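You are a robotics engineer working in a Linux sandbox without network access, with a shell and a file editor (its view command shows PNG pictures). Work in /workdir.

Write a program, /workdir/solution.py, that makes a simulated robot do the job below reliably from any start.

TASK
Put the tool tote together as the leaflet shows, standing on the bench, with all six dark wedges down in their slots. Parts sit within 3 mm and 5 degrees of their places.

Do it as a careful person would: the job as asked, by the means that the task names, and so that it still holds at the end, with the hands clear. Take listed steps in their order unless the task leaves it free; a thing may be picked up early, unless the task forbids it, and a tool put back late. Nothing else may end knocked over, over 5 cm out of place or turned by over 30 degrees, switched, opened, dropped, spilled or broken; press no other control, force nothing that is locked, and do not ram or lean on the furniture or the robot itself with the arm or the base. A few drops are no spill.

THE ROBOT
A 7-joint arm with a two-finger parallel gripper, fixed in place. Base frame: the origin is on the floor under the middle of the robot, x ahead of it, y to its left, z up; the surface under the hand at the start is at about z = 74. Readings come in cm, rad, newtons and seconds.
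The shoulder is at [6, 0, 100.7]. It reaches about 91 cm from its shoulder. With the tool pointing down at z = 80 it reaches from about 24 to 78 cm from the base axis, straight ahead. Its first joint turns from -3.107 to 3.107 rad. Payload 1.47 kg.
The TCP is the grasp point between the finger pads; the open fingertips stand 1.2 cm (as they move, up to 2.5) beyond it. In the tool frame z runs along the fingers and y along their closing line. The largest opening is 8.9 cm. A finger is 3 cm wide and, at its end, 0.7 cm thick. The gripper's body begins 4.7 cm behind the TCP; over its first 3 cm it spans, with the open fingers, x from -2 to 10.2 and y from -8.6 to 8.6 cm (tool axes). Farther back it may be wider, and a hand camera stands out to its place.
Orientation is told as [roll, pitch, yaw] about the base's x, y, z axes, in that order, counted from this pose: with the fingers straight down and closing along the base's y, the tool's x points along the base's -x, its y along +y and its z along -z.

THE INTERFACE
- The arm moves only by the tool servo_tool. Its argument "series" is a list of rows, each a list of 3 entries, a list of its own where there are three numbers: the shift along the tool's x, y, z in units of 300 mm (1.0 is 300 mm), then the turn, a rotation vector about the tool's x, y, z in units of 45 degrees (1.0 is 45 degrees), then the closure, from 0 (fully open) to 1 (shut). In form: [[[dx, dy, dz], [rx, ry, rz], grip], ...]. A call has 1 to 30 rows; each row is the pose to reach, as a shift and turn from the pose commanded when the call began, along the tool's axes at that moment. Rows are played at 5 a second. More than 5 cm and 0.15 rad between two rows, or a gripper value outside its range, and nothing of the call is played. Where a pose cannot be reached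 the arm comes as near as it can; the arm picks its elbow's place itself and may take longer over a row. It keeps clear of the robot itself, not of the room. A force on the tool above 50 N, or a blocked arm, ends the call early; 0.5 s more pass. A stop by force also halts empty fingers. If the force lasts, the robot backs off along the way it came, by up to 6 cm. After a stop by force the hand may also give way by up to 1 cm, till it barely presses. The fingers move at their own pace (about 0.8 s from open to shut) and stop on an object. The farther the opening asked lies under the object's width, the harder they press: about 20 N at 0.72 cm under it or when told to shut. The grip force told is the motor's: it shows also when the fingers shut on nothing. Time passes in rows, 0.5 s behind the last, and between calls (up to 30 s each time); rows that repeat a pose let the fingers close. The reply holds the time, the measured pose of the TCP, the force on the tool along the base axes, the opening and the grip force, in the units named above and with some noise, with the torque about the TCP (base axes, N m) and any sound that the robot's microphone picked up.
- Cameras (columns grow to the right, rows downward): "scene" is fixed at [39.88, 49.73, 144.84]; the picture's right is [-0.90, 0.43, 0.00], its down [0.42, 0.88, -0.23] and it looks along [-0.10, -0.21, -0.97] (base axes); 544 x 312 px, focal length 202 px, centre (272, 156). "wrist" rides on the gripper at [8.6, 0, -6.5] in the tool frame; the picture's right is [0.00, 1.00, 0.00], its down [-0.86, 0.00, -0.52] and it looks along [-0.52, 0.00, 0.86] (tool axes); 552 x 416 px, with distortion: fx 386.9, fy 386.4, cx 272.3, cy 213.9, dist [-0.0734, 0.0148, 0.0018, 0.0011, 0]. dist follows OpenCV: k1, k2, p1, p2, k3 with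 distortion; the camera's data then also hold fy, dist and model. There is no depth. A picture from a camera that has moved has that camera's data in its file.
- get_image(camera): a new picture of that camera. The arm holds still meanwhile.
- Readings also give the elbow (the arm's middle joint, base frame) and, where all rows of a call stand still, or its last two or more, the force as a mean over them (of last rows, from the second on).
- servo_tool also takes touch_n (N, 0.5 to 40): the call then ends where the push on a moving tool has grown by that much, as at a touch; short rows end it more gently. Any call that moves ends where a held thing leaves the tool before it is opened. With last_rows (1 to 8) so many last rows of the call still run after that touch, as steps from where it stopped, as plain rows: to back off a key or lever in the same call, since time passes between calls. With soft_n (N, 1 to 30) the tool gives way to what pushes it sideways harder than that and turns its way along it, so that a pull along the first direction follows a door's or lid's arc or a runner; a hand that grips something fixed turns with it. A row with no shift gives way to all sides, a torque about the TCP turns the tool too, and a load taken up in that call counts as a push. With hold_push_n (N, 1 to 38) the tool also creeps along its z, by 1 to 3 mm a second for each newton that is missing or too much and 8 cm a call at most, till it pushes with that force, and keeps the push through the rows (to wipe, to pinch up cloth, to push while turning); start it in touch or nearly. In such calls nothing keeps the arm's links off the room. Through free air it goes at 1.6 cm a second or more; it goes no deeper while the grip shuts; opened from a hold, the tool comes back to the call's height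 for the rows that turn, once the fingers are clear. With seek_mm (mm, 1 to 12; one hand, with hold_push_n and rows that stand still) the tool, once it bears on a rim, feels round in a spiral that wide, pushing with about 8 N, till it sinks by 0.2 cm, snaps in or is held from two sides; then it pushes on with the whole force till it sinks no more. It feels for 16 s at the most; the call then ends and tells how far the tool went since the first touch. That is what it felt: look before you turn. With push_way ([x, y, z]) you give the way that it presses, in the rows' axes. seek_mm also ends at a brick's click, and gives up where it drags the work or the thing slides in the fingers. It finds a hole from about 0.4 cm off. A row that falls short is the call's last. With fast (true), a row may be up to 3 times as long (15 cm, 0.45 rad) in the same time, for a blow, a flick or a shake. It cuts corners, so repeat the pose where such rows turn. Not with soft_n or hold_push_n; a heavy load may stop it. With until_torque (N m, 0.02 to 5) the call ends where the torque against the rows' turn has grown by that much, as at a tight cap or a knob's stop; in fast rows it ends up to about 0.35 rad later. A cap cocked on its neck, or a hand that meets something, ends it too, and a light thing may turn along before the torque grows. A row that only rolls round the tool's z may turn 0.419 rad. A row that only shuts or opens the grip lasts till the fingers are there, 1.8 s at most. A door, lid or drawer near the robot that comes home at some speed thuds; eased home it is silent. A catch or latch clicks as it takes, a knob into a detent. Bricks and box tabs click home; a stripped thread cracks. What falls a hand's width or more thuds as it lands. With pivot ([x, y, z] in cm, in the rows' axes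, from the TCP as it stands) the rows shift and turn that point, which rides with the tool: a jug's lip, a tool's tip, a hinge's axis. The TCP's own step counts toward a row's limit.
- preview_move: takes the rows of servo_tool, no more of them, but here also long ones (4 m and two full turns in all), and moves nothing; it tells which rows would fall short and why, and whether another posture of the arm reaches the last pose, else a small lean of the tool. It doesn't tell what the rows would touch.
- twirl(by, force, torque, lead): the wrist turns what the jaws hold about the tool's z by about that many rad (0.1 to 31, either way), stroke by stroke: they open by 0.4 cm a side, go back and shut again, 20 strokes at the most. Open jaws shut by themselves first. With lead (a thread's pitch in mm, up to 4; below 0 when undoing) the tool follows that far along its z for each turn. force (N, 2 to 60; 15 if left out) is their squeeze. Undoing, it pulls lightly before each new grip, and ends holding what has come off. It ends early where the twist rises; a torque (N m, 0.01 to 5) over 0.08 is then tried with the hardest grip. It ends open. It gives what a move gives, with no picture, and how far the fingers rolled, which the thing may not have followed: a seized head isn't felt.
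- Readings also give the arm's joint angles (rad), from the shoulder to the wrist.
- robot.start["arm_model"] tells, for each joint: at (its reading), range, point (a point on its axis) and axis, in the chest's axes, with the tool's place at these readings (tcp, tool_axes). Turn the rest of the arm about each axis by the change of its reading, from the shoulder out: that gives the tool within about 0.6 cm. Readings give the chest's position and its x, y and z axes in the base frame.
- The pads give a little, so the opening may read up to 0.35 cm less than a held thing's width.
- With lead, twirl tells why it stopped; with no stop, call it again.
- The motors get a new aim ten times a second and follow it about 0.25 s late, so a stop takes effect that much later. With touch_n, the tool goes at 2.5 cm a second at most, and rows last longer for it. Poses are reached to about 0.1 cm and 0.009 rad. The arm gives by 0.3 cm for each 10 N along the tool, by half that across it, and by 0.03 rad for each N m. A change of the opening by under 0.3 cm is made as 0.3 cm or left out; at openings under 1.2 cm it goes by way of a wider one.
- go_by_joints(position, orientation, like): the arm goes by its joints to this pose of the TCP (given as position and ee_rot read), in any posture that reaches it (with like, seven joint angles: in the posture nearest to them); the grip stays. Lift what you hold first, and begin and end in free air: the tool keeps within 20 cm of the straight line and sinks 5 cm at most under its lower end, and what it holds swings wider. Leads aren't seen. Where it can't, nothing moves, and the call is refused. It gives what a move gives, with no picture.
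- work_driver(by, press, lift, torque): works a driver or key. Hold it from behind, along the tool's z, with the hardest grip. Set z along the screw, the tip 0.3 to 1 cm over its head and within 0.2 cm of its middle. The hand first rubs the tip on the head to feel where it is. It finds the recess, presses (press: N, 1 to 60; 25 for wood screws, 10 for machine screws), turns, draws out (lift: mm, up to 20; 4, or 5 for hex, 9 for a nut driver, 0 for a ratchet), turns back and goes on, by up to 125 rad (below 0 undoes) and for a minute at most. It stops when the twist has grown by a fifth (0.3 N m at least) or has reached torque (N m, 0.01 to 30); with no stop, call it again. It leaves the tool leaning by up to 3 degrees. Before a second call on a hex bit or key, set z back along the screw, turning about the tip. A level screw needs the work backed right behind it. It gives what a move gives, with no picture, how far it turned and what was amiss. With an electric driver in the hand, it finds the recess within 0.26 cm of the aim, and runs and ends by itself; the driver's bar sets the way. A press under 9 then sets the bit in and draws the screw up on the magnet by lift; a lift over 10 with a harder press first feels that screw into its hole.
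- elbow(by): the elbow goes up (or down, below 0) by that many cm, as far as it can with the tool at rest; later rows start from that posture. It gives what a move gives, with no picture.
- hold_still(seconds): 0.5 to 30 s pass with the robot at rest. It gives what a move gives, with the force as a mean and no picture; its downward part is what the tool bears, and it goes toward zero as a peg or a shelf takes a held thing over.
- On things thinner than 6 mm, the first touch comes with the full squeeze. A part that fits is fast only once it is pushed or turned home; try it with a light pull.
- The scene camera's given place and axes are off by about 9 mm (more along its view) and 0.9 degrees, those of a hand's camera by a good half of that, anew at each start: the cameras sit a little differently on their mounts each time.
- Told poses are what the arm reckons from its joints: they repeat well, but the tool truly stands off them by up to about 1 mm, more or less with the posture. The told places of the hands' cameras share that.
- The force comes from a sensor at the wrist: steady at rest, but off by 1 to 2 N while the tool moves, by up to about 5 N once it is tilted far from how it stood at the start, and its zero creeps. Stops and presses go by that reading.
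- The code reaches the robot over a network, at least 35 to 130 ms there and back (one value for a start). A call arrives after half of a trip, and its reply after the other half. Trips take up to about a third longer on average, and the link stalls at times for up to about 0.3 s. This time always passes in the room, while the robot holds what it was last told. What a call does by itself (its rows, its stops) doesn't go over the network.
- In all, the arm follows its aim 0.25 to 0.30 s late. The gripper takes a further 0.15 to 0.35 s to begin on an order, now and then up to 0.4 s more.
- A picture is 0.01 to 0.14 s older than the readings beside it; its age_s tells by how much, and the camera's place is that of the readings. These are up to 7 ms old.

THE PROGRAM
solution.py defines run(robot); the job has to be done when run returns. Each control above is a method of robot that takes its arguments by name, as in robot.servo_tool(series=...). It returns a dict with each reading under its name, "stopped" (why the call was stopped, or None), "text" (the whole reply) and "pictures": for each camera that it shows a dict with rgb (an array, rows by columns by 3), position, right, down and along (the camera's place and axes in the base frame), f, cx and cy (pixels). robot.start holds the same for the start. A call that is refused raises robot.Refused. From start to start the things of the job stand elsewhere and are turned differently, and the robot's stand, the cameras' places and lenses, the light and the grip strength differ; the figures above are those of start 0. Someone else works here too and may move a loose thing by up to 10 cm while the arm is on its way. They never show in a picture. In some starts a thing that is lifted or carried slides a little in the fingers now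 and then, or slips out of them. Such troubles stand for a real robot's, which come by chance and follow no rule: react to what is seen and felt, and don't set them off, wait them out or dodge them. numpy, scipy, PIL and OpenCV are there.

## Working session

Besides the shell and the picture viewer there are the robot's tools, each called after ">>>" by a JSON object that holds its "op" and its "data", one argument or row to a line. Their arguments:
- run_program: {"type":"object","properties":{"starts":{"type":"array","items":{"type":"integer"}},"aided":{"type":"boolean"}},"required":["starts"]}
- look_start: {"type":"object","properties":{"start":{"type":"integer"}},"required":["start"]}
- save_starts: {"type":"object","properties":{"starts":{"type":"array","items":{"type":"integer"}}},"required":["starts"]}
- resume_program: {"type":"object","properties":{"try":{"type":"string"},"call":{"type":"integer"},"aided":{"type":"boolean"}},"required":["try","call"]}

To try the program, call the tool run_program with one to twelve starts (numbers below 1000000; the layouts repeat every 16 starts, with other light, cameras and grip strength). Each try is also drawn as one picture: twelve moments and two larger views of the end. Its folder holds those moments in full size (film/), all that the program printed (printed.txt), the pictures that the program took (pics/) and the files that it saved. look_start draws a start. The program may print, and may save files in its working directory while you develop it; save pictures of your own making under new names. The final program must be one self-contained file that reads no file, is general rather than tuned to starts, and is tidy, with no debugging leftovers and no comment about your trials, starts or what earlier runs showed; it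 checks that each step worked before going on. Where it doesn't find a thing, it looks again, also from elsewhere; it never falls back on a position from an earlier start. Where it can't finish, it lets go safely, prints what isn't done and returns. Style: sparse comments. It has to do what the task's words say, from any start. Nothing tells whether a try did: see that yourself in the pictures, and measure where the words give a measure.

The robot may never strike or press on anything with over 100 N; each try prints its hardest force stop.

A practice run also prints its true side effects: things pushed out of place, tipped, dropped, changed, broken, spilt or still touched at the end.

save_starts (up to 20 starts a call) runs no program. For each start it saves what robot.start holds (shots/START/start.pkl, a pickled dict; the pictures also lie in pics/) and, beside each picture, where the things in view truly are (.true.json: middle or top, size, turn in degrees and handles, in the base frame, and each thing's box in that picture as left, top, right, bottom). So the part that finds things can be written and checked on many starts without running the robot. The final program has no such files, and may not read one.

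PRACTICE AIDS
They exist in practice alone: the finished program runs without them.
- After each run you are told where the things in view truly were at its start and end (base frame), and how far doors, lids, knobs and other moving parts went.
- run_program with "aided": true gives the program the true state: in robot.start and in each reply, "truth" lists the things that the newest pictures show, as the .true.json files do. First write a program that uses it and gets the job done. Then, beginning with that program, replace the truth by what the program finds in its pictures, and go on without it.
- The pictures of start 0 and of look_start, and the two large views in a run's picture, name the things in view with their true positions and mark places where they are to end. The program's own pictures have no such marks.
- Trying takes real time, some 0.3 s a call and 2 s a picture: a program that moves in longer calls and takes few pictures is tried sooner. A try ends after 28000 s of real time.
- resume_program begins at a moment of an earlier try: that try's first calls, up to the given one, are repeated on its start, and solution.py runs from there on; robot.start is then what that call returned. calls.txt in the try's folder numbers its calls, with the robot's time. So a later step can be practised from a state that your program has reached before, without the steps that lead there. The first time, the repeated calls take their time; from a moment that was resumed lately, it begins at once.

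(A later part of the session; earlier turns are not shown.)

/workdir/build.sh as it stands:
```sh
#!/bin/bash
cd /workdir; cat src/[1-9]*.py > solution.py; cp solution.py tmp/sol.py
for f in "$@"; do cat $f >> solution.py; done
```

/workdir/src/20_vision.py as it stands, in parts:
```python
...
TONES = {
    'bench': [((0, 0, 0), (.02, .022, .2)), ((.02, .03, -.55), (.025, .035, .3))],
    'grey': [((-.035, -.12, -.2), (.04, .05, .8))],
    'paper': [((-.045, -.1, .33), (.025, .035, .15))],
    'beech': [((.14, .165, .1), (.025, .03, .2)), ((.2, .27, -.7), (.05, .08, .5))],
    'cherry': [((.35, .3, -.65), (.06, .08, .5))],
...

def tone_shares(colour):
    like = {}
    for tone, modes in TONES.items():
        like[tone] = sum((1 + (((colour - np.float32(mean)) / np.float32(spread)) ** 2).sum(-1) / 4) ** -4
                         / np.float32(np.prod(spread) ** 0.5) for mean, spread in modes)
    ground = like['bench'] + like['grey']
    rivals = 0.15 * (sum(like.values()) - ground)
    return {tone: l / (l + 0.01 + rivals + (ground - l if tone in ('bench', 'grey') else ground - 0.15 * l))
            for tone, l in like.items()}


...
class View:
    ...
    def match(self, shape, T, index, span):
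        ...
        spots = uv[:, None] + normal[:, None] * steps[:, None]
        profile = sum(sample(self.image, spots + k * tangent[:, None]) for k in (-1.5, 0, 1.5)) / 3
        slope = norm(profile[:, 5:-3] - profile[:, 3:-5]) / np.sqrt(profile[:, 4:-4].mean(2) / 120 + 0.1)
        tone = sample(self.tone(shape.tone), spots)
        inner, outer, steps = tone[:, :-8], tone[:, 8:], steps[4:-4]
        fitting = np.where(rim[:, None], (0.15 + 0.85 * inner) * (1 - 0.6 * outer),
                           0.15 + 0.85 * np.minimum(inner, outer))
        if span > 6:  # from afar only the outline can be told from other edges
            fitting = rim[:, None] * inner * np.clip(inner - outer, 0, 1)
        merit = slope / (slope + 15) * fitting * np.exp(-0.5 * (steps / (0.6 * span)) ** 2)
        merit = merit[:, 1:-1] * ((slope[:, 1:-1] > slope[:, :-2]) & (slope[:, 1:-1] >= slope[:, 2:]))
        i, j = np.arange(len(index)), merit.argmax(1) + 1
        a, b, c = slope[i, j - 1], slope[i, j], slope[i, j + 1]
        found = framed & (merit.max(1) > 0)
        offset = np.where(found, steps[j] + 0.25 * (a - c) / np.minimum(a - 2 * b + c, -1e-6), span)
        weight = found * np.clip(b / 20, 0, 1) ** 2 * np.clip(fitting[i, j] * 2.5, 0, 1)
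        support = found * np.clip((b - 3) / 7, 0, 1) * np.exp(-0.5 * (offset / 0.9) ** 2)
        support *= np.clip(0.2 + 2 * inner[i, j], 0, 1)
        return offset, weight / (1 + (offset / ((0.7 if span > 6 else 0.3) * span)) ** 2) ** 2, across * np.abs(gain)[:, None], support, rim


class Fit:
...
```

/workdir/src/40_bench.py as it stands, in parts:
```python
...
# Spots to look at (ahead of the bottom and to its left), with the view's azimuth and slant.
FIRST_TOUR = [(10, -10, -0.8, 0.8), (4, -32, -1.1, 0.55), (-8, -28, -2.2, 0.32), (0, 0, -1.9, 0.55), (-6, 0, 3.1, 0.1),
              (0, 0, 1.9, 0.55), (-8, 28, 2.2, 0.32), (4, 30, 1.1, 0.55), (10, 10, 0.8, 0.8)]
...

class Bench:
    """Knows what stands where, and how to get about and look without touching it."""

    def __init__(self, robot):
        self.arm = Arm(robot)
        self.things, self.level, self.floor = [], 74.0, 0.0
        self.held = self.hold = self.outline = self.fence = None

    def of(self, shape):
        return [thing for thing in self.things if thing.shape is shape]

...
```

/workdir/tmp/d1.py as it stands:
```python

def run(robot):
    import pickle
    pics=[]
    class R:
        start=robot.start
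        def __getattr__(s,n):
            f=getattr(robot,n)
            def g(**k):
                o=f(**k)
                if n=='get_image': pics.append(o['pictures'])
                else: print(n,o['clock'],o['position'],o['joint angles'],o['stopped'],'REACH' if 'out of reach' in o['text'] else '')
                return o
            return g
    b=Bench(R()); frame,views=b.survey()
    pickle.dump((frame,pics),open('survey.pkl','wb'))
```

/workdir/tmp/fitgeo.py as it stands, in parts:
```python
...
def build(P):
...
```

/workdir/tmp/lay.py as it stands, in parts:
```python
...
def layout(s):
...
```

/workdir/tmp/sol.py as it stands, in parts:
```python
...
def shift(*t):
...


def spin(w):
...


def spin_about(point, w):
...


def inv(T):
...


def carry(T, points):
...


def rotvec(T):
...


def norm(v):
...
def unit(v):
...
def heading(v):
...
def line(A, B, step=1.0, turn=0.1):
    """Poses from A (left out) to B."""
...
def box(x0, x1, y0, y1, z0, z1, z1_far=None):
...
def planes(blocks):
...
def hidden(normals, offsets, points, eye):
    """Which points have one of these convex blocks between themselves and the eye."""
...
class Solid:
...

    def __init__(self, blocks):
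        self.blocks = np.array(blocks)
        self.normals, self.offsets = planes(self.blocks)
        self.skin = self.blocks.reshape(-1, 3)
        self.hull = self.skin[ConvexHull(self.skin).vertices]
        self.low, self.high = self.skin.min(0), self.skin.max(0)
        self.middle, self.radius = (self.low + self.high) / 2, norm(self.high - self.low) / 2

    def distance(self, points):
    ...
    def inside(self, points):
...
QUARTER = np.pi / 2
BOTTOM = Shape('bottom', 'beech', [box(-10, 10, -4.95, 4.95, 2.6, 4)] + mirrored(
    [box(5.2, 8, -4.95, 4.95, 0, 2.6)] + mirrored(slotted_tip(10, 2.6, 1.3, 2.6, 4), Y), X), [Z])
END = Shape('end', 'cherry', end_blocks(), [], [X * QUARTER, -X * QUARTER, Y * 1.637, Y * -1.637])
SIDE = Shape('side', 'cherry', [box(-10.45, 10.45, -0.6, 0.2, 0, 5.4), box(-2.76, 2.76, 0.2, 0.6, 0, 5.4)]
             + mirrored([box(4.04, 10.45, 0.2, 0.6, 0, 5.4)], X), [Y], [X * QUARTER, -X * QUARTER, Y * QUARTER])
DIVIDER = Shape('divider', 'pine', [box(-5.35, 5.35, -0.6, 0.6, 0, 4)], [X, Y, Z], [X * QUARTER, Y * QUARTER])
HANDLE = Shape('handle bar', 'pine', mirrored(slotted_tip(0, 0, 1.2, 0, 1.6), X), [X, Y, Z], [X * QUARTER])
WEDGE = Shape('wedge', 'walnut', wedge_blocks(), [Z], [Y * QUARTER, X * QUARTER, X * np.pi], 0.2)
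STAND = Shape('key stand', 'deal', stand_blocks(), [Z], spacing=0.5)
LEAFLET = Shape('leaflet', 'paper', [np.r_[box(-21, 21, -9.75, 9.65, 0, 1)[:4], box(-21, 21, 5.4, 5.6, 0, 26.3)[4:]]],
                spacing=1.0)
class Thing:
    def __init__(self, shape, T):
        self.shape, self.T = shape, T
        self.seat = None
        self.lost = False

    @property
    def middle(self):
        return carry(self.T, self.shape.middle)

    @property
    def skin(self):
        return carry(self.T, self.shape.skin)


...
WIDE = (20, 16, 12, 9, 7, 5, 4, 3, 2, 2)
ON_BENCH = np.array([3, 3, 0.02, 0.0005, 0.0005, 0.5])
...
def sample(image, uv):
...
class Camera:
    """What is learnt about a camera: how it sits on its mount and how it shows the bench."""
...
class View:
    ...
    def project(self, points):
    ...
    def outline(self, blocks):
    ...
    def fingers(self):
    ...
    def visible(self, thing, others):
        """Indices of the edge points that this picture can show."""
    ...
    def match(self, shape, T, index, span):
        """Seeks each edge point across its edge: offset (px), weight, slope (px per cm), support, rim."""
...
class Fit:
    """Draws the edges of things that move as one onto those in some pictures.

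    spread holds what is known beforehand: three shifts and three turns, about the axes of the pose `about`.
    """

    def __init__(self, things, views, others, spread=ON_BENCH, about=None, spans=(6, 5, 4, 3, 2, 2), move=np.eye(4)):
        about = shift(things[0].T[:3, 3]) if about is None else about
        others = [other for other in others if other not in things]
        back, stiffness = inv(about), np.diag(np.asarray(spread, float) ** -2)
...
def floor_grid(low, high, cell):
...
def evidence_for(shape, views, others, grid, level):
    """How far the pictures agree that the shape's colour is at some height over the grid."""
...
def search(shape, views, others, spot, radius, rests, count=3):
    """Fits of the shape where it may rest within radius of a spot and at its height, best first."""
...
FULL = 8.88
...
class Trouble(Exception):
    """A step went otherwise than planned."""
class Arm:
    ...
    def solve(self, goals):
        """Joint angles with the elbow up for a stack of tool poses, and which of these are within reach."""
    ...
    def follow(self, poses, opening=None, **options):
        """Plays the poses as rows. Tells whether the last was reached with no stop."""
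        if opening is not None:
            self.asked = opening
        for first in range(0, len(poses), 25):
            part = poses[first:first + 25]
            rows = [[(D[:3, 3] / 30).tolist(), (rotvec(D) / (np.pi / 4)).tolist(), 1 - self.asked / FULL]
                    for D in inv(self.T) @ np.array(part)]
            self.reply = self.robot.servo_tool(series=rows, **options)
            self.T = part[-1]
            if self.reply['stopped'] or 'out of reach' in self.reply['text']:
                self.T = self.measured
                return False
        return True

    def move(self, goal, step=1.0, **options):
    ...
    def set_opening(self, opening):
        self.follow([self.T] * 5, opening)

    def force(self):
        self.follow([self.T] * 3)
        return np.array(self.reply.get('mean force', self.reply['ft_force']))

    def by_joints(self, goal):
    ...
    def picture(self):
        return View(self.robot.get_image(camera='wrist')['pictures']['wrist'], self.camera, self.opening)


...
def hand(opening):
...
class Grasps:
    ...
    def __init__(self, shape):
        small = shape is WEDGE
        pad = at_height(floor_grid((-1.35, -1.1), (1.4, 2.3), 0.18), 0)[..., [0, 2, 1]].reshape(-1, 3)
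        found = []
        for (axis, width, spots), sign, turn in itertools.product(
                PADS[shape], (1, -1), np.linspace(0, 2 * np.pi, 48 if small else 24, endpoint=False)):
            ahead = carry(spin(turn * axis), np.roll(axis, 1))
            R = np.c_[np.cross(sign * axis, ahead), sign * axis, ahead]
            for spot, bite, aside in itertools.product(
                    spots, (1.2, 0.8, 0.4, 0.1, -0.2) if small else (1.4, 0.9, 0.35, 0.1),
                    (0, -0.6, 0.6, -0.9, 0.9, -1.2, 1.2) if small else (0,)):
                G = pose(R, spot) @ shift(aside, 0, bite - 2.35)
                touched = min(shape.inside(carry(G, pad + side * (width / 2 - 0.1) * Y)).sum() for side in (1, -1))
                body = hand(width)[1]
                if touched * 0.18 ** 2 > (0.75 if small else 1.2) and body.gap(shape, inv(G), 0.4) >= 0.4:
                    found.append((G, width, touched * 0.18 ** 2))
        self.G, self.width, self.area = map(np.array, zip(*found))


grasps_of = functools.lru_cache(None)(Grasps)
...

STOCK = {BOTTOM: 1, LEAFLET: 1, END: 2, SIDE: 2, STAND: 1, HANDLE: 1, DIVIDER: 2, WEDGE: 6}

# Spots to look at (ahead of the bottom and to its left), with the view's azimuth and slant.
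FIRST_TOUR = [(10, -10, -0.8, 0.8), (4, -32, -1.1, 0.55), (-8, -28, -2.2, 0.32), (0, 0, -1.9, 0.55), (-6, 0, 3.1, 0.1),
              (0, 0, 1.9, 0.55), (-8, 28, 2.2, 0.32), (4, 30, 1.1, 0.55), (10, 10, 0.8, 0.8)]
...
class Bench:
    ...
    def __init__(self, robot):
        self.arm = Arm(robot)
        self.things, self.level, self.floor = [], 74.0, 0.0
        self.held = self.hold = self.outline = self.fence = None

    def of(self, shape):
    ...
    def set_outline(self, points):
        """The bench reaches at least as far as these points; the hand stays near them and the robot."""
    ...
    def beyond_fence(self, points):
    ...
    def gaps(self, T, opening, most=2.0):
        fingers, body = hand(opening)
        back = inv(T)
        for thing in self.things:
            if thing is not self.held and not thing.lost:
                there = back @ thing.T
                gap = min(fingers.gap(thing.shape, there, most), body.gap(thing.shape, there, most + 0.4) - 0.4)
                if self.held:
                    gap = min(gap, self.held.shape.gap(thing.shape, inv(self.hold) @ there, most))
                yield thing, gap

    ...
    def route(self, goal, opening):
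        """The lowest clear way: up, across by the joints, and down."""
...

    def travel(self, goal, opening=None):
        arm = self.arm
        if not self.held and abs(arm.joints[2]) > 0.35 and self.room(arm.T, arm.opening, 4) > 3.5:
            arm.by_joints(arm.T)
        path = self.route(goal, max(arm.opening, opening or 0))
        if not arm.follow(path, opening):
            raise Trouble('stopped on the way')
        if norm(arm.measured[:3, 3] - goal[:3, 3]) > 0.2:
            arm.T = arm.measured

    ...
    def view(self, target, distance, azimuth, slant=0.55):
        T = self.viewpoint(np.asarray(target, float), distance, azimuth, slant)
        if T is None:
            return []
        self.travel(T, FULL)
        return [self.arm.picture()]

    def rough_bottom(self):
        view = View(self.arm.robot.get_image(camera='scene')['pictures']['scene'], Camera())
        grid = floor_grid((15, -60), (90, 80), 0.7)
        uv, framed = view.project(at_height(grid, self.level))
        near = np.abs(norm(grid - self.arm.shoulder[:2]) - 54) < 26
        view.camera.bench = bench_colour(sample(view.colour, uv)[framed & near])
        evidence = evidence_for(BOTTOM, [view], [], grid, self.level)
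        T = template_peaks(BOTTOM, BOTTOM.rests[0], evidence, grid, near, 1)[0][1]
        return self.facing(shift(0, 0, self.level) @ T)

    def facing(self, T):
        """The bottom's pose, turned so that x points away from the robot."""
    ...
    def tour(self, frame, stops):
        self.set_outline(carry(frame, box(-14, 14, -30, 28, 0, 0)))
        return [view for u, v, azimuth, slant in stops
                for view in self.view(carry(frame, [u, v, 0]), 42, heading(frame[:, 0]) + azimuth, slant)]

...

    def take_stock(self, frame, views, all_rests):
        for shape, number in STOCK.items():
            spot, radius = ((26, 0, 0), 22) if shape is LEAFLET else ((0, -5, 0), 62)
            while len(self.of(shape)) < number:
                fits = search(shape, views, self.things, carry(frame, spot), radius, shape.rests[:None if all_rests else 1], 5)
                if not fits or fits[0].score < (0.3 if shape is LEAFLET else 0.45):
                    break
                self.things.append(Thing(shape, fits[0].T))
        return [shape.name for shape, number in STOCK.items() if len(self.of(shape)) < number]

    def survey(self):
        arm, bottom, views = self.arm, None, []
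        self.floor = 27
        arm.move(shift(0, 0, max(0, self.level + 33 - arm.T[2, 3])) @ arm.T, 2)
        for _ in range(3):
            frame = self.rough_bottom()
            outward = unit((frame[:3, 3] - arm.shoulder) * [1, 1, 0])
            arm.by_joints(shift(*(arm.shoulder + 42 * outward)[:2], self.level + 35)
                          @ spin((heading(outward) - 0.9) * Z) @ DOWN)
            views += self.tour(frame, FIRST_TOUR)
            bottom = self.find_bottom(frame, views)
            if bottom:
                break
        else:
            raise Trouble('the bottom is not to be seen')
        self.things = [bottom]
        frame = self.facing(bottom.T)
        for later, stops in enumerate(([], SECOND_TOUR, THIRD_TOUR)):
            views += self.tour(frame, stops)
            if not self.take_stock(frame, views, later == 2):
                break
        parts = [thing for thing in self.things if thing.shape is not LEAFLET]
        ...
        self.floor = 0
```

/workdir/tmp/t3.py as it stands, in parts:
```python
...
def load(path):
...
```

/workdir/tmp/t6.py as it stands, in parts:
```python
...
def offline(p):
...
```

View /workdir/tmp/v.png

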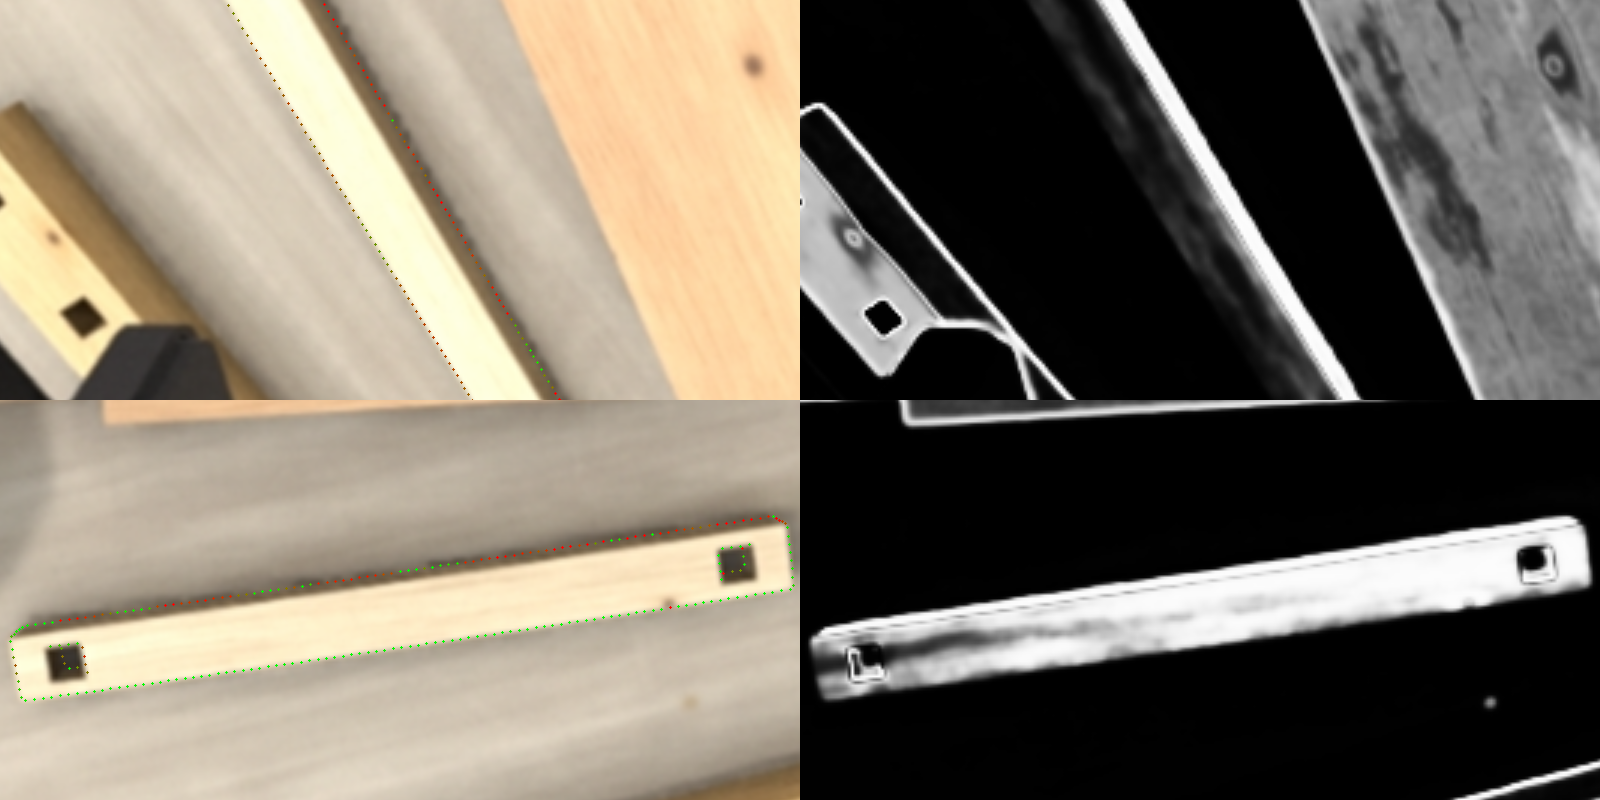

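```bash
cd /workdir && python3 - <<'E'
p='src/20_vision.py'; s=open(p).read()
a=s.index("def tone_shares("); b=s.index("    ground = like")
s=s[:a]+'''def tone_shares(colour, burnt):
    """How well each pixel suits each tone. Where a channel is burnt out, its colour is only a lower bound."""
    like = dict.fromkeys(TONES, 0)
    for tone, modes in TONES.items():
        for mean, spread in modes:
            off = (colour - np.float32(mean)) / np.float32(spread)
            off[burnt & (off < 0)] = 0
            like[tone] += (1 + np.einsum('ijk,ijk->ij', off, off) / 4) ** -4 / np.float32(np.prod(spread) ** 0.5)
'''+s[b:]
s=s.replace("tone_shares(colour)\n","tone_shares(colour, self.image[..., [0, 1, 1]] > 250)\n")
s=s.replace("""        support *= np.clip(0.2 + 2 * inner[i, j], 0, 1)
        return offset, weight / (1 + (offset / ((0.7 if span > 6 else 0.3) * span)) ** 2) ** 2, across * np.abs(gain)[:, None], support, rim""","""        support *= np.clip(0.2 + 2 * inner[i, j], 0, 1)
        shaded = outward[:, 2] < -0.4  # lower edges merge with the shadow
        weight *= np.where(shaded, 0.3, 1) / (1 + (offset / ((0.7 if span > 6 else 0.3) * span)) ** 2) ** 2
        return offset, weight, across * np.abs(gain)[:, None], support, rim & ~shaded""")
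open(p,'w').write(s)
p='src/40_bench.py'; s=open(p).read()
a=s.index("FIRST_TOUR ="); b=s.index("\n\nclass Bench")
s=s[:a]+'''FIRST_TOUR = [(12, -12, -0.8, 0.8), (12, -36, -1.0, 0.55), (-2, -40, -1.9, 0.1), (-10, -26, -2.4, 0.32),
              (0, 0, -1.9, 0.55), (-8, 0, 3.1, 0.1), (0, 0, 1.9, 0.55), (-12, 28, 2.4, 0.32), (0, 34, 1.6, 0.1),
              (10, 28, 1.0, 0.55), (10, 10, 0.8, 0.8)]
SECOND_TOUR = [(-22, 30, 2.4, 0.55), (-24, -5, 3.1, 0.32), (-14, -45, -1.9, 0.55), (5, -52, -1.2, 0.55)]
THIRD_TOUR = [(24, -30, -0.6, 0.55), (22, 0, 0.4, 0.32), (20, 25, 0.8, 0.55), (-5, 42, 1.6, 0.55), (0, 0, 2.4, 0.1)]
'''+s[b:]
open(p,'w').write(s)
E
./build.sh tmp/d1.py; python3 tmp/t6.py
```

```text
0 74.05 ['side'] [] [(0.48, 'leaflet'), (0.87, 'divider'), (0.87, 'end'), (0.89, 'divider')] (array([64.6, 62.8]), -50) None 19
6 73.91 ['side'] [] [(0.65, 'leaflet'), (0.83, 'divider'), (0.84, 'end'), (0.86, 'wedge')] (array([74.5, 13.2]), -92) None 19
1 73.88 [] [('divider', '[-18.29 -29.15  -0.03] ang 0.121')] [(0.39, 'leaflet'), (0.56, 'divider'), (0.87, 'divider'), (0.9, 'end')] (array([76.8, 57.9]), -48) None 19
10 73.85 [] [] [(0.61, 'leaflet'), (0.81, 'end'), (0.83, 'divider'), (0.84, 'divider')] (array([59.7, 61.9]), -39) None 21
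12 73.94 [] [('side', '[ 0.53 -0.4  -0.06] ang 3.073')] [(0.49, 'side'), (0.82, 'wedge'), (0.84, 'end'), (0.84, 'wedge')] (array([55.6, 58.3]), -37) (55.6, 58.6, -37) 22
2 74.03 ['side', 'wedge'] [] [(0.46, 'leaflet'), (0.63, 'divider'), (0.84, 'key stand'), (0.86, 'divider')] (array([70.6, 60.4]), -51) (70.5, 60.1, -51) 22
4 73.94 ['wedge'] [('side', '[ 0.79 -1.   -0.09] ang 3.136')] [(0.52, 'side'), (0.67, 'leaflet'), (0.74, 'divider'), (0.84, 'end')] (array([61.1, 57.5]), -38) (61.1, 57.5, -38) 23
8 73.88 ['divider'] [('end', '[ 0.07 -0.2  -0.05] ang 0.007'), ('side', '[ 0.04 -0.21 -0.04] ang 0.009'), ('side', '[ 0.65 -0.42 -0.03] ang 3.073'), ('wedge', '[-0.04 -0.03 -0.04] ang 0.077'), ('wedge', '[-0.03 -0.14 -0.03] ang 0.087'), ('wedge', '[ 0.1  -0.01 -0.04] ang 0.053')] [(0.63, 'leaflet'), (0.72, 'side'), (0.78, 'end'), (0.79, 'wedge')] (array([77.7, 49.3]), -41) (77.5, 49.4, -40) 25
9 73.98 ['wedge'] [('side', '[ 0.44 -1.2  -0.05] ang 3.140'), ('wedge', '[-0.08  0.11 -0.06] ang 0.076')] [(0.53, 'side'), (0.8, 'leaflet'), (0.84, 'divider'), (0.86, 'end')] (array([ 78.1, -10.5]), -91) (77.9, -10.4, -91) 21
```

```bash
cd /workdir && python3 tmp/t7.py runs/014_start0/survey.pkl side; cat > tmp/t9.py <<'E'
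from t6 import *
s,b,views,miss=offline(sys.argv[1])
e=[t for t in layout(s) if t.shape is SIDE][0]
others=[t for t in b.things if norm(t.middle-e.middle)>3]
for d in ((0,0,0),(0,.4,0),(0,-.4,0),(1,0,0),(-1,0,0),(2,.3,0)):
    T=e.T@shift(*d); f=Fit([Thing(SIDE,T)],views,others,spans=WIDE)
    print(d,round(f.score,2),f.count,(inv(e.T)@f.T)[:2,3].round(2))
c=e.middle; grid=floor_grid(c[:2]-16,c[:2]+16,.4); ev=evidence_for(SIDE,views,others,grid,b.level)
cv2.imwrite('tmp/v.png',cv2.resize(np.hstack([ev(z) for z in (5.3,3,1)])*255,None,fx=4,fy=4,interpolation=0))
E
python3 tmp/t9.py runs/014_start0/survey.pkl
```

```text
side [(0.6, [69.0, 18.0]), (0.47, [66.0, 15.0]), (0.46, [71.0, 21.0]), (0.43, [31.0, 65.0]), (0.35, [63.0, 11.0])]
   -> [(0.92, 556, [69.0, 18.0])]
side [(0.43, [31.0, 65.0]), (0.35, [27.0, 62.0]), (0.3, [34.0, 68.0]), (0.29, [24.0, 59.0]), (0.19, [37.0, 71.0])]
   -> [(0.33, 221, [36.0, 70.0]), (0.32, 268, [31.0, 65.0]), (0.25, 244, [34.0, 68.0]), (0.15, 331, [28.0, 62.0]), (0.15, 353, [25.0, 59.0])]
[('side', [30.0, 65.0]), ('side', [69.0, 18.0])]
(0, 0, 0) 0.42 217 [-0.03 -0.48]
(0, 0.4, 0) 0.42 217 [-0.03 -0.48]
(0, -0.4, 0) 0.42 217 [-0.03 -0.48]
(1, 0, 0) 0.42 217 [-0.02 -0.49]
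(-1, 0, 0) 0.42 217 [-0.04 -0.44]
(2, 0.3, 0) 0.42 217 [-0.02 -0.49][ WARN:0@21.052] global loadsave.cpp:1063 imwrite_ Unsupported depth image for selected encoder is fallbacked to CV_8U.
```

View /workdir/tmp/v.png

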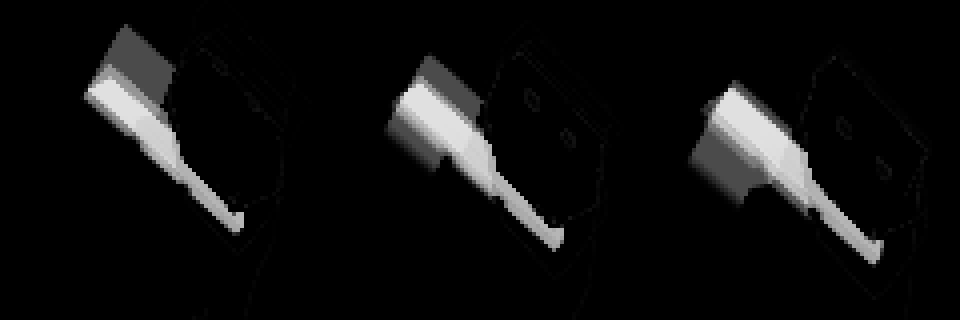

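```bash
cd /workdir && cat > tmp/t9.py <<'E'
from t6 import *
s,b,views,miss=offline(sys.argv[1])
t=[t for t in layout(s) if t.shape is SIDE][0]
others=[o for o in b.things if norm(t.middle-o.middle)>3]
ims=[]
for v in views[6:8]:
    i=v.visible(t,others); off,w,sl,sup,rim=v.match(t.shape,t.T,i,16)
    P=carry(t.T,t.shape.edges[i]); uv=v.project(P)[0]; uv2=v.project(P+sl*(off/(sl**2).sum(1))[:,None])[0]
    im=cv2.resize(v.image[...,::-1].astype(np.uint8),None,fx=3,fy=3,interpolation=cv2.INTER_CUBIC)
    tn=cv2.resize(cv2.cvtColor((v.tone(t.shape.tone)*255).astype(np.uint8),8),None,fx=3,fy=3)
    for p,p2,q in zip(uv,uv2,w):
        if q>.05: cv2.line(im,tuple((p*3+1).round().astype(int)),tuple((p2*3+1).round().astype(int)),(0,int(255*q),255),1)
    c=(uv.mean(0)*3).astype(int); x=np.clip(c[0]-400,0,im.shape[1]-800); y=np.clip(c[1]-200,0,im.shape[0]-400)
    ims.append(np.hstack([im[y:y+400,x:x+800],tn[y:y+400,x:x+800]]))
cv2.imwrite('tmp/v.png',np.vstack(ims))
E
python3 tmp/t9.py runs/014_start0/survey.pkl
```

```text
(no output)
```

View /workdir/tmp/v.png

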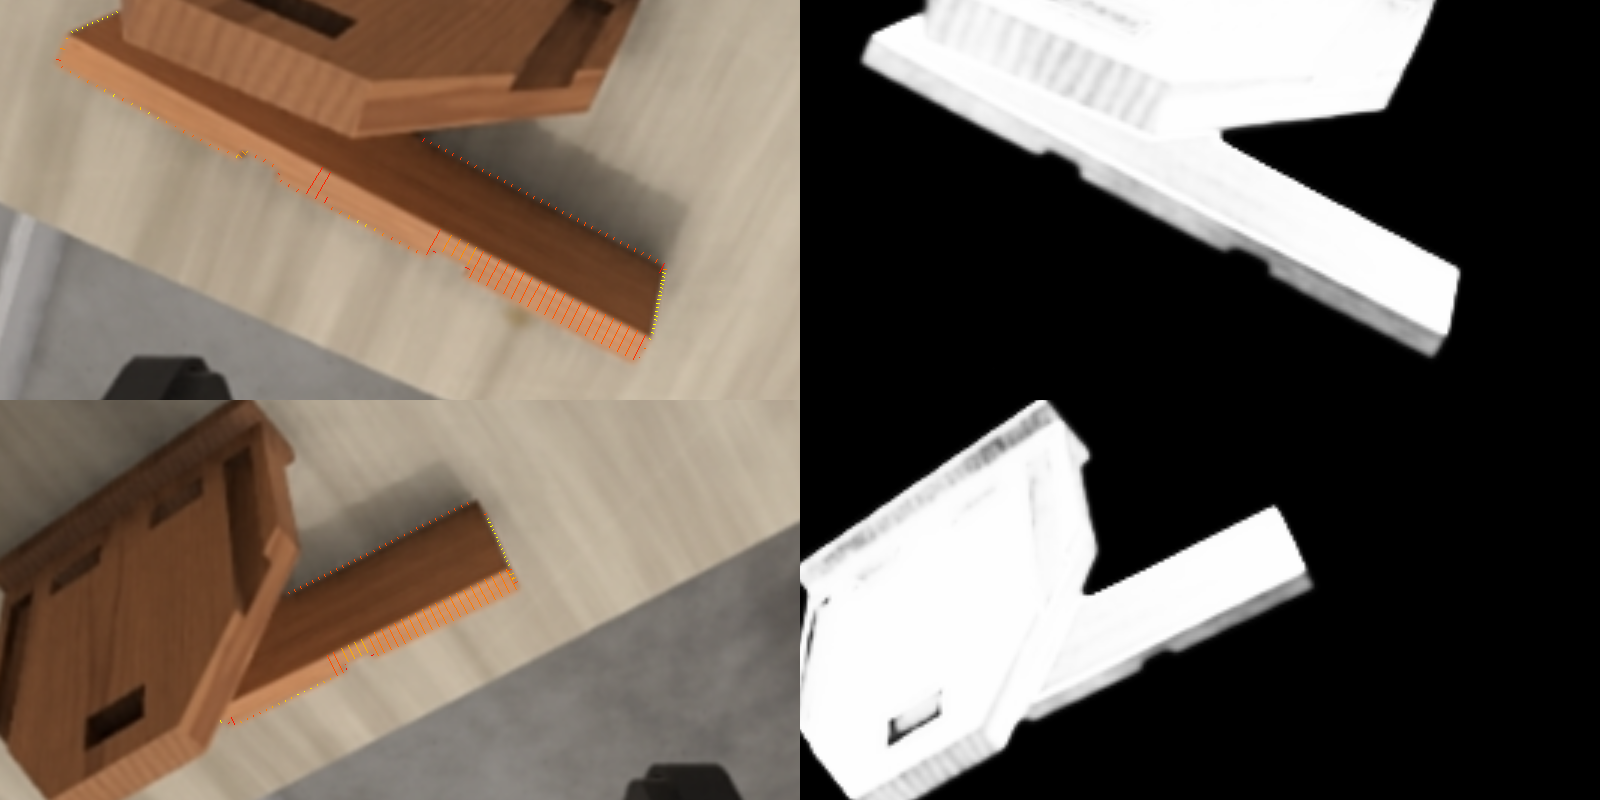

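```bash
cd /workdir && cat > tmp/tones.py <<'E'
from t6 import *
from scipy.spatial import cKDTree
rng=np.random.default_rng(0); data={}
def facepts(shape):
    P=rng.uniform(shape.low-.03,shape.high+.03,(400000,3)); d=shape.distance(P); P=P[(d>0)&(d<.03)]
    P=P[cKDTree(shape.edges).query(P)[0]>(.33 if shape is WEDGE else .42)][:400]
    top=shape.inside(P-.05*Z); return P,top
FP={}
for p in sorted(glob.glob('runs/01[45]_*/survey.pkl')):
    s,b,views,miss=offline(p)
    for t in b.things:
        if t.shape is LEAFLET or Fit([t],views,b.things,spans=(2,2)).score<.8: continue
        if t.shape not in FP: FP[t.shape]=facepts(t.shape)
        P,top=FP[t.shape]; W=carry(t.T,P)
        for v in views:
            uv,ok=v.project(W); eye=v.T[:3,3]
            for o in b.things: ok&=~hidden(o.shape.normals,o.shape.offsets,carry(inv(o.T),W),carry(inv(o.T),eye))
            ok&=~hidden(*planes(v.fingers()),W,eye)
            ok&=sample(v.image,uv).max(1)<250
            col=v.colour-v.camera.bench; plain=(np.abs(col)<[0.025,0.03,0.7]).all(2)
            dz=np.clip(np.percentile(col[plain,2],60),-.3,.3) if plain.mean()>.1 else 0
            c=sample(v.colour,uv)-v.camera.bench-[0,0,dz]
            for k in (0,1): data.setdefault((t.shape.tone,k),[]).append(c[ok&(top==k)])
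for k in sorted(data):
    c=np.concatenate(data[k]); q=np.percentile(c,[5,50,95],axis=0)
    print(k,len(c),q[1].round(3),((q[2]-q[0])/3.3).round(3),'corr',np.corrcoef(c.T)[2,:2].round(2))
E
python3 tmp/tones.py
```

```text
('beech', 0) 1204 [ 0.144  0.167 -0.384] [0.037 0.045 0.243] corr [-0.76 -0.71]
('beech', 1) 7379 [0.139 0.166 0.089] [0.011 0.017 0.065] corr [-0.54 -0.55]
('cherry', 0) 16164 [ 0.346  0.306 -0.663] [0.037 0.054 0.269] corr [-0.36 -0.27]
('cherry', 1) 903 [ 0.293  0.235 -0.313] [0.052 0.054 0.428] corr [-0.61 -0.42]
('deal', 0) 4207 [ 0.155  0.305 -0.55 ] [0.044 0.093 0.296] corr [-0.76 -0.79]
('deal', 1) 3232 [0.065 0.172 0.209] [0.016 0.016 0.058] corr [-0.65 -0.6 ]
('pine', 0) 11818 [ 0.067  0.127 -0.334] [0.03  0.043 0.215] corr [-0.58 -0.46]
('pine', 1) 6376 [0.016 0.061 0.273] [0.012 0.01  0.072] corr [-0.52 -0.42]
('walnut', 0) 40119 [ 0.196  0.119 -1.093] [0.072 0.062 0.325] corr [-0.85 -0.84]
('walnut', 1) 8372 [ 0.198  0.055 -0.866] [0.015 0.013 0.085] corr [-0.3  -0.19]
```

```bash
cd /workdir && python3 - <<'E'
p='src/20_vision.py'; s=open(p).read()
a=s.index("    'beech':"); b=s.index("}\nWIDE")
s=s[:a]+'''    'beech': [((.14, .165, .09), (.02, .027, .16)), ((.17, .21, -.55), (.045, .06, .35))],
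    'cherry': [((.28, .22, -.2), (.035, .04, .22)), ((.35, .31, -.7), (.06, .08, .45))],
    'pine': [((.02, .063, .27), (.02, .02, .14)), ((.075, .145, -.35), (.035, .05, .27))],
    'walnut': [((.2, .06, -.87), (.03, .03, .18)), ((.22, .14, -1.2), (.06, .07, .33))],
    'deal': [((.07, .175, .2), (.025, .027, .14)), ((.16, .32, -.55), (.05, .09, .35))],
'''+s[b:]
s=s.replace("""            fitting = rim[:, None] * inner * np.clip(inner - outer, 0, 1)""","""            fitting = rim[:, None] * np.clip(1.6 * inner, 0, 1) * np.clip(1 - 1.6 * outer, 0, 1)""")
open(p,'w').write(s)
E
./build.sh tmp/d1.py; python3 tmp/t6.py
```

```text
0 74.04 [] [] [(0.47, 'leaflet'), (0.87, 'divider'), (0.87, 'end'), (0.88, 'divider')] (array([64.6, 62.8]), -50) None 19
6 73.93 [] [] [(0.64, 'leaflet'), (0.84, 'divider'), (0.84, 'end'), (0.86, 'wedge')] (array([74.5, 13.2]), -92) None 20
1 73.88 [] [('divider', '[-18.37 -29.3   -0.03] ang 0.058')] [(0.37, 'leaflet'), (0.59, 'divider'), (0.88, 'divider'), (0.9, 'end')] (array([76.8, 57.9]), -48) None 20
10 73.85 [] [] [(0.47, 'leaflet'), (0.81, 'divider'), (0.81, 'end'), (0.84, 'divider')] (array([66.4, 78.8]), -137) None 20
12 73.94 [] [] [(0.51, 'leaflet'), (0.81, 'wedge'), (0.85, 'end'), (0.85, 'key stand')] (array([55.7, 58.8]), -37) (55.6, 58.6, -37) 22
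2 74.03 ['wedge'] [] [(0.46, 'leaflet'), (0.67, 'divider'), (0.84, 'key stand'), (0.84, 'side')] (array([70.6, 60.4]), -51) (70.5, 60.1, -51) 22
4 73.94 ['wedge'] [] [(0.63, 'leaflet'), (0.78, 'divider'), (0.85, 'end'), (0.9, 'divider')] (array([61.2, 57.7]), -38) (61.1, 57.5, -38) 22
8 73.88 ['divider'] [('end', '[ 0.07 -0.2  -0.05] ang 0.007'), ('side', '[ 0.04 -0.22 -0.04] ang 0.010'), ('wedge', '[-0.04 -0.04 -0.04] ang 0.076'), ('wedge', '[-0.03 -0.15 -0.03] ang 0.085'), ('wedge', '[ 0.1  -0.01 -0.04] ang 0.052')] [(0.5, 'leaflet'), (0.79, 'end'), (0.8, 'wedge'), (0.83, 'key stand')] (array([77.7, 49.5]), -40) (77.5, 49.4, -40) 23
9 73.98 ['wedge'] [('wedge', '[-0.08  0.11 -0.05] ang 0.076')] [(0.8, 'leaflet'), (0.84, 'divider'), (0.86, 'end'), (0.86, 'end')] (array([ 78.1, -10.5]), -91) (77.9, -10.4, -91) 21
```

```bash
cd /workdir && python3 - <<'E'
p='src/40_bench.py'; s=open(p).read()
a=s.index("    def rough_bottom(self):")
body=s[a:]
s=s[:a].rstrip()+"\n"
a=s.index("# Spots to look at"); b=s.index("\n\nclass Bench")
tours=s[a:b]; s=s[:a]+s[b:]
s=s.replace("STOCK = {BOTTOM: 1, LEAFLET: 1, END: 2, SIDE: 2, STAND: 1, HANDLE: 1, DIVIDER: 2, WEDGE: 6}\n\n","")
s=s.replace("if thing is not self.held and not thing.lost:","if thing is not self.held:")
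s=s.replace('''        if not arm.follow(path, opening):
            raise Trouble('stopped on the way')
''','''        if not self.go(path, opening):
            raise Trouble('stopped on the way')
''')
s=s.replace('''    def travel(self''','''    def go(self, poses, opening=None, **options):
        """Follows the poses, minding that what is held stays in the fingers."""
        done = self.arm.follow(poses, opening, **options)
        if self.held:
            self.held.T = self.arm.T @ self.hold
            if not done:
                self.arm.force()
            if self.arm.opening < self.width - 0.55:
                thing, self.held, thing.lost = self.held, None, True
                raise Trouble(f'the {thing.shape.name} slipped out')
        return done

    def travel(self''')
s=s.replace("self.held = self.hold = self.outline","self.held = self.hold = self.width = self.outline")
s=s.replace('''        self.travel(T, FULL)
        return [self.arm.picture()]''','''        self.travel(T, FULL)
        return [self.arm.picture()]''')
open(p,'w').write(s)

a=body.index("    def take_stock"); b=body.index("    def survey")
body=body[:a]+'''    def hunt(self, shape, views, spot, radius, rests, others):
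        """The pose of one more thing of this shape, or None. Doubtful finds get a closer look."""
        for k in range(4):
            fits = search(shape, views, others, spot, radius, rests, 5 if len(rests) == 1 else 2)
            if shape is LEAFLET:
                ahead = unit(spot - self.arm.shoulder)
                return next((fit.T for fit in fits if fit.score > 0.25 and fit.T[:3, 1] @ ahead > 0.4), None)
            if not fits or fits[0].score < (0.35 if k < 3 else 0.6):
                return None
            if k == 3 or (fits[0].score > 0.72 and fits[0].count > 8 * shape.radius + 40):
                return fits[0].T
            middle = carry(fits[0].T, shape.middle)
            views += self.view(middle, 36, heading(middle - self.arm.shoulder) + (1.6, -1.6, 0)[k], 0.2)

    def take_stock(self, frame, views, any_way_up):
        for shape, number in STOCK.items():
            spot, radius = ((26, 0, 0), 22) if shape is LEAFLET else ((0, -5, 0), 62)
            while len(self.of(shape)) < number:
                rests = shape.rests if any_way_up else shape.rests[:1]
                T = self.hunt(shape, views, carry(frame, spot), radius, rests, self.things)
                if T is None:
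                    break
                self.things.append(Thing(shape, T))
        return len(self.things) == sum(STOCK.values())

'''+body[b:]
body=body.replace("if not self.take_stock(frame","if self.take_stock(frame")
body=body.replace("        self.things = [bottom]\n","        self.bottom, self.things = bottom, [bottom]\n")
head='''
# ---------------------------------------------------------------- finding things

STOCK = {BOTTOM: 1, LEAFLET: 1, END: 2, SIDE: 2, STAND: 1, HANDLE: 1, DIVIDER: 2, WEDGE: 6}
'''+tours+'''
# How far things may be from where they are thought to be: three shifts and three turns.
AT_REST = np.array([0.1, 0.1, 0.005, 0.0003, 0.0003, 0.02])
AS_A_WHOLE = np.array([0.3, 0.3, 0.03, 0.0007, 0.0007, 0.03])
IN_PLAY = np.array([0.02, 0.02, 0.002, 0.0002, 0.001, 0.003])
IN_HAND = np.array([0.05, 0.02, 0.03, 0.003, 0.005, 0.003])
SLID = np.array([1.5, 0.05, 1.5, 0.01, 0.4, 0.01])
ANYHOW = np.array([0.3, 0.3, 0.3, 0.05, 0.05, 0.05])
NEAR = (6, 6, 5, 4, 3, 2, 2)


def levelled(T, z):
    return shift(*T[:2, 3], z) @ spin(heading(T[:3, 0]) * Z)


class Lookout(Bench):
    """Finds the things on the bench and keeps track of them."""

'''
tail='''
    def tote(self):
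        return [thing for thing in self.things if thing.seat or thing is self.bottom]

    def move_tote(self, move):
        for thing in self.tote():
            thing.T = move @ thing.T

    def refit(self, things, view, close, far, about=None):
        """Fits things near where they were, and farther off if they are not seen there."""
        fit = Fit(things, [view], self.things, close, about, NEAR)
        if fit.score < 0.75 and fit.count > 15:
            wide = Fit(things, [view], self.things, far, about, WIDE)
            if wide.total > 1.1 * fit.total:
                return wide
        return fit

    def track_held(self, view):
        thing, pads = self.held, view.tool @ shift(0, 0, 1.5)
        thing.T = view.tool @ self.hold
        fit = self.refit([thing], view, IN_HAND, SLID, pads)
        if fit.score < 0.55:
            slides = [shift(x, 0, z) @ spin(turn * Y) for x, z, turn in itertools.product(
                (0, -0.7, 0.7), (0, 0.7), (0, -0.2, 0.2))]
            fit = max([fit] + [Fit([thing], [view], self.things, SLID, pads, WIDE, pads @ slide @ inv(pads))
                               for slide in slides], key=lambda f: f.total * f.score)
        if fit.score > 0.35:
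            thing.T, self.hold = fit.T, inv(view.tool) @ fit.T

    def track_tote(self, view):
        bottom = self.bottom
        self.move_tote(levelled(bottom.T, self.level) @ inv(bottom.T))
        fit = self.refit(self.tote(), view, AS_A_WHOLE, ON_BENCH)
        if fit.count > 50 and fit.score > 0.45:
            self.move_tote(fit.move)
            for thing in self.tote():
                fit = Fit([thing], [view], self.things, IN_PLAY, thing.T, (4, 3, 2, 2))
                if fit.count > 25 and fit.score > 0.5:
                    thing.T = fit.T
        elif fit.count > 150 and fit.score < 0.3:
            bottom.lost = True

    def look(self):
        """Takes a picture and brings all that it shows up to date."""
        view = self.arm.picture()
        if self.held:
            self.track_held(view)
        self.track_tote(view)
        for thing in self.things:
            if thing not in [self.held, *self.tote()] and thing.shape is not LEAFLET and not thing.lost:
                aloft = carry(thing.T, thing.shape.hull)[:, 2].min() > self.level + 1
                fit = self.refit([thing], view, *((ANYHOW / 5, ANYHOW) if aloft else (AT_REST, ON_BENCH)))
                if fit.count > 15 and fit.score > 0.6:
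                    thing.T = fit.T
                elif fit.count > 25 + 3 * thing.shape.radius and fit.score < 0.3:
                    thing.lost = True
        return view

    def find_again(self, thing):
        spot, views = np.r_[thing.middle[:2], self.level], []
        others = [other for other in self.things if not other.lost]
        azimuth, frame = heading(spot - self.arm.shoulder), self.facing(self.bottom.T)
        self.floor = 18 if thing.shape in (END, BOTTOM) else 7
        for radius, turns in ((16, (1.3, -1.3)), (28, (0, 2.4, -2.4)), (70, ())):
            for turn in turns:
                views += self.view(spot, 32 if radius < 20 else 42, azimuth + turn, 0.3)
            if not turns:
                views += self.tour(frame, FIRST_TOUR + SECOND_TOUR)
            T = self.hunt(thing.shape, views, spot, radius, thing.shape.rests, others)
            if T is not None:
                if thing is self.bottom:
                    self.move_tote(max((T @ twin @ inv(thing.T) for twin in BOTTOM.twins), key=np.trace))
                thing.T, thing.lost = thing.T if thing is self.bottom else T, False
                break
        self.floor = 0
        if thing.lost:
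            raise Trouble(f'a {thing.shape.name} is not to be seen')
'''
body=body.replace("        self.set_outline(carry(frame, box(-14, 14, -30, 28, 0, 0)))\n","")
body=body.replace("            views += self.tour(frame, FIRST_TOUR)\n","            self.set_outline(carry(frame, box(-14, 14, -30, 28, 0, 0)))\n            views += self.tour(frame, FIRST_TOUR)\n")
open('src/45_lookout.py','w').write(head+body+tail)
p='src/40_bench.py'; s=open(p).read()
s=s.replace("self.held = self.hold","self.bottom = self.held = self.hold")
s=s.replace("thing, self.held, thing.lost = self.held, None, True\n","thing, self.held = self.held, None\n                thing.lost = True\n")
open(p,'w').write(s)
p='src/30_arm.py'; s=open(p).read()
s=s.replace("else (1.4, 0.9, 0.35, 0.1),","else (1.4, 0.9, 0.55, 0.3, 0.1),")
s=s.replace("self.follow([self.T] * 5, opening)","self.follow([self.T] * 3, opening)")
open(p,'w').write(s)
E
cat > src/50_plan.py <<'E'

# ---------------------------------------------------------------- planning

HOVER, SPARE = 6.0, 1.4


class Seat:
    """Where a part belongs in the bottom's frame, and the straight way in.

    way points back out. gates are the depths still to go at which the part has to enter something.
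    leads are the points of the part that enter first; each follows a host, the seat of another part.
    """

    def __init__(self, shape, T, way, aside, start, gates, leads, hosts=()):
        self.shape, self.T, self.way, self.aside, self.start = shape, T, way, aside, start
        self.gates, self.leads, self.hosts = gates, np.array(leads, float), hosts
        self.thing = None


def leaflet_steps():
    signs = (1, -1)
    ends = [Seat(END, shift(10.7 * s, 0, 0) @ spin((s + 1) * QUARTER * Z), s * X, Z, 5.8, [4.0],
                 [(0.7, y, 3.3) for y in (2.6, -2.6)]) for s in signs]
    wedges = [Seat(WEDGE, shift(12.085 * s, 2.6 * t, 1.8), Z, s * X, 3.0, [2.2], [(0, 0, 0)])
              for s in signs for t in signs]
    sides = [Seat(SIDE, shift(0, 5.6 * t, 2.6) @ spin((t + 1) * QUARTER * Z), Z, t * Y, 11.0, [9.85],
                  [(-10.45 * s * t, 0, 0) for s in signs], ends) for t in signs]
    dividers = [Seat(DIVIDER, shift(3.4 * s, 0, 4) @ spin(QUARTER * Z), Z, -s * X, 4.9, [4.0],
                     [(5.35 * t, 0, 0) for t in signs], sides) for s in signs]
    handle = Seat(HANDLE, shift(0, 0, 13.4), X, Z, 26.4, [25.4, 4.0], [(10.7 * s, 0, 0.8) for s in signs], ends)
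    keys = [Seat(WEDGE, shift(12.085 * s, 0, 12.8), Z, s * X, 4.2, [2.2], [(0, 0, 0)], [handle]) for s in signs]
    return [ends, wedges, sides, dividers, [handle], keys]


def tilts(poses):
    return np.arccos(np.clip(-poses[..., 2, 2], -1, 1))


class Plan:
    """Take the thing, seen as `twin`, at `grip` in its frame; hold it by G; bring it to `goal`."""

    def __init__(self, thing, twin, G, width, goal, cost, blockers, skew=np.eye(4)):
        self.thing, self.twin, self.G, self.width, self.goal = thing, twin, G, width, goal
        self.cost, self.blockers, self.grip = cost + 1.5 * len(blockers), blockers, G @ skew


class Planner(Lookout):
    def place_of(self, seat, left=0.0):
        """The seat's pose as its hosts really stand, with a depth left to go."""
        T = self.bottom.T @ seat.T
        if seat.hosts:
            drawn = carry(T, seat.leads)
            real = np.array([carry(host.thing.T @ inv(host.T) @ seat.T, lead) for host, lead in zip(seat.hosts, seat.leads)])
            turn = np.cross(unit(drawn[-1] - drawn[0]), unit(real[-1] - real[0]))
            T = shift(real.mean(0)) @ spin(turn) @ shift(-drawn.mean(0)) @ T
        return T @ shift(left * seat.way @ seat.T[:3, :3])

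    def depth_left(self, seat, thing):
        return (inv(self.place_of(seat)) @ np.r_[thing.middle, 1])[:3] @ (seat.way @ seat.T[:3, :3]) \
            - seat.shape.middle @ (seat.way @ seat.T[:3, :3])

    def workable(self, poses, widths, steepest):
        """Which tool poses are steep enough, clear of the bench and within reach, as is the way back from them."""
        good = tilts(poses) < steepest
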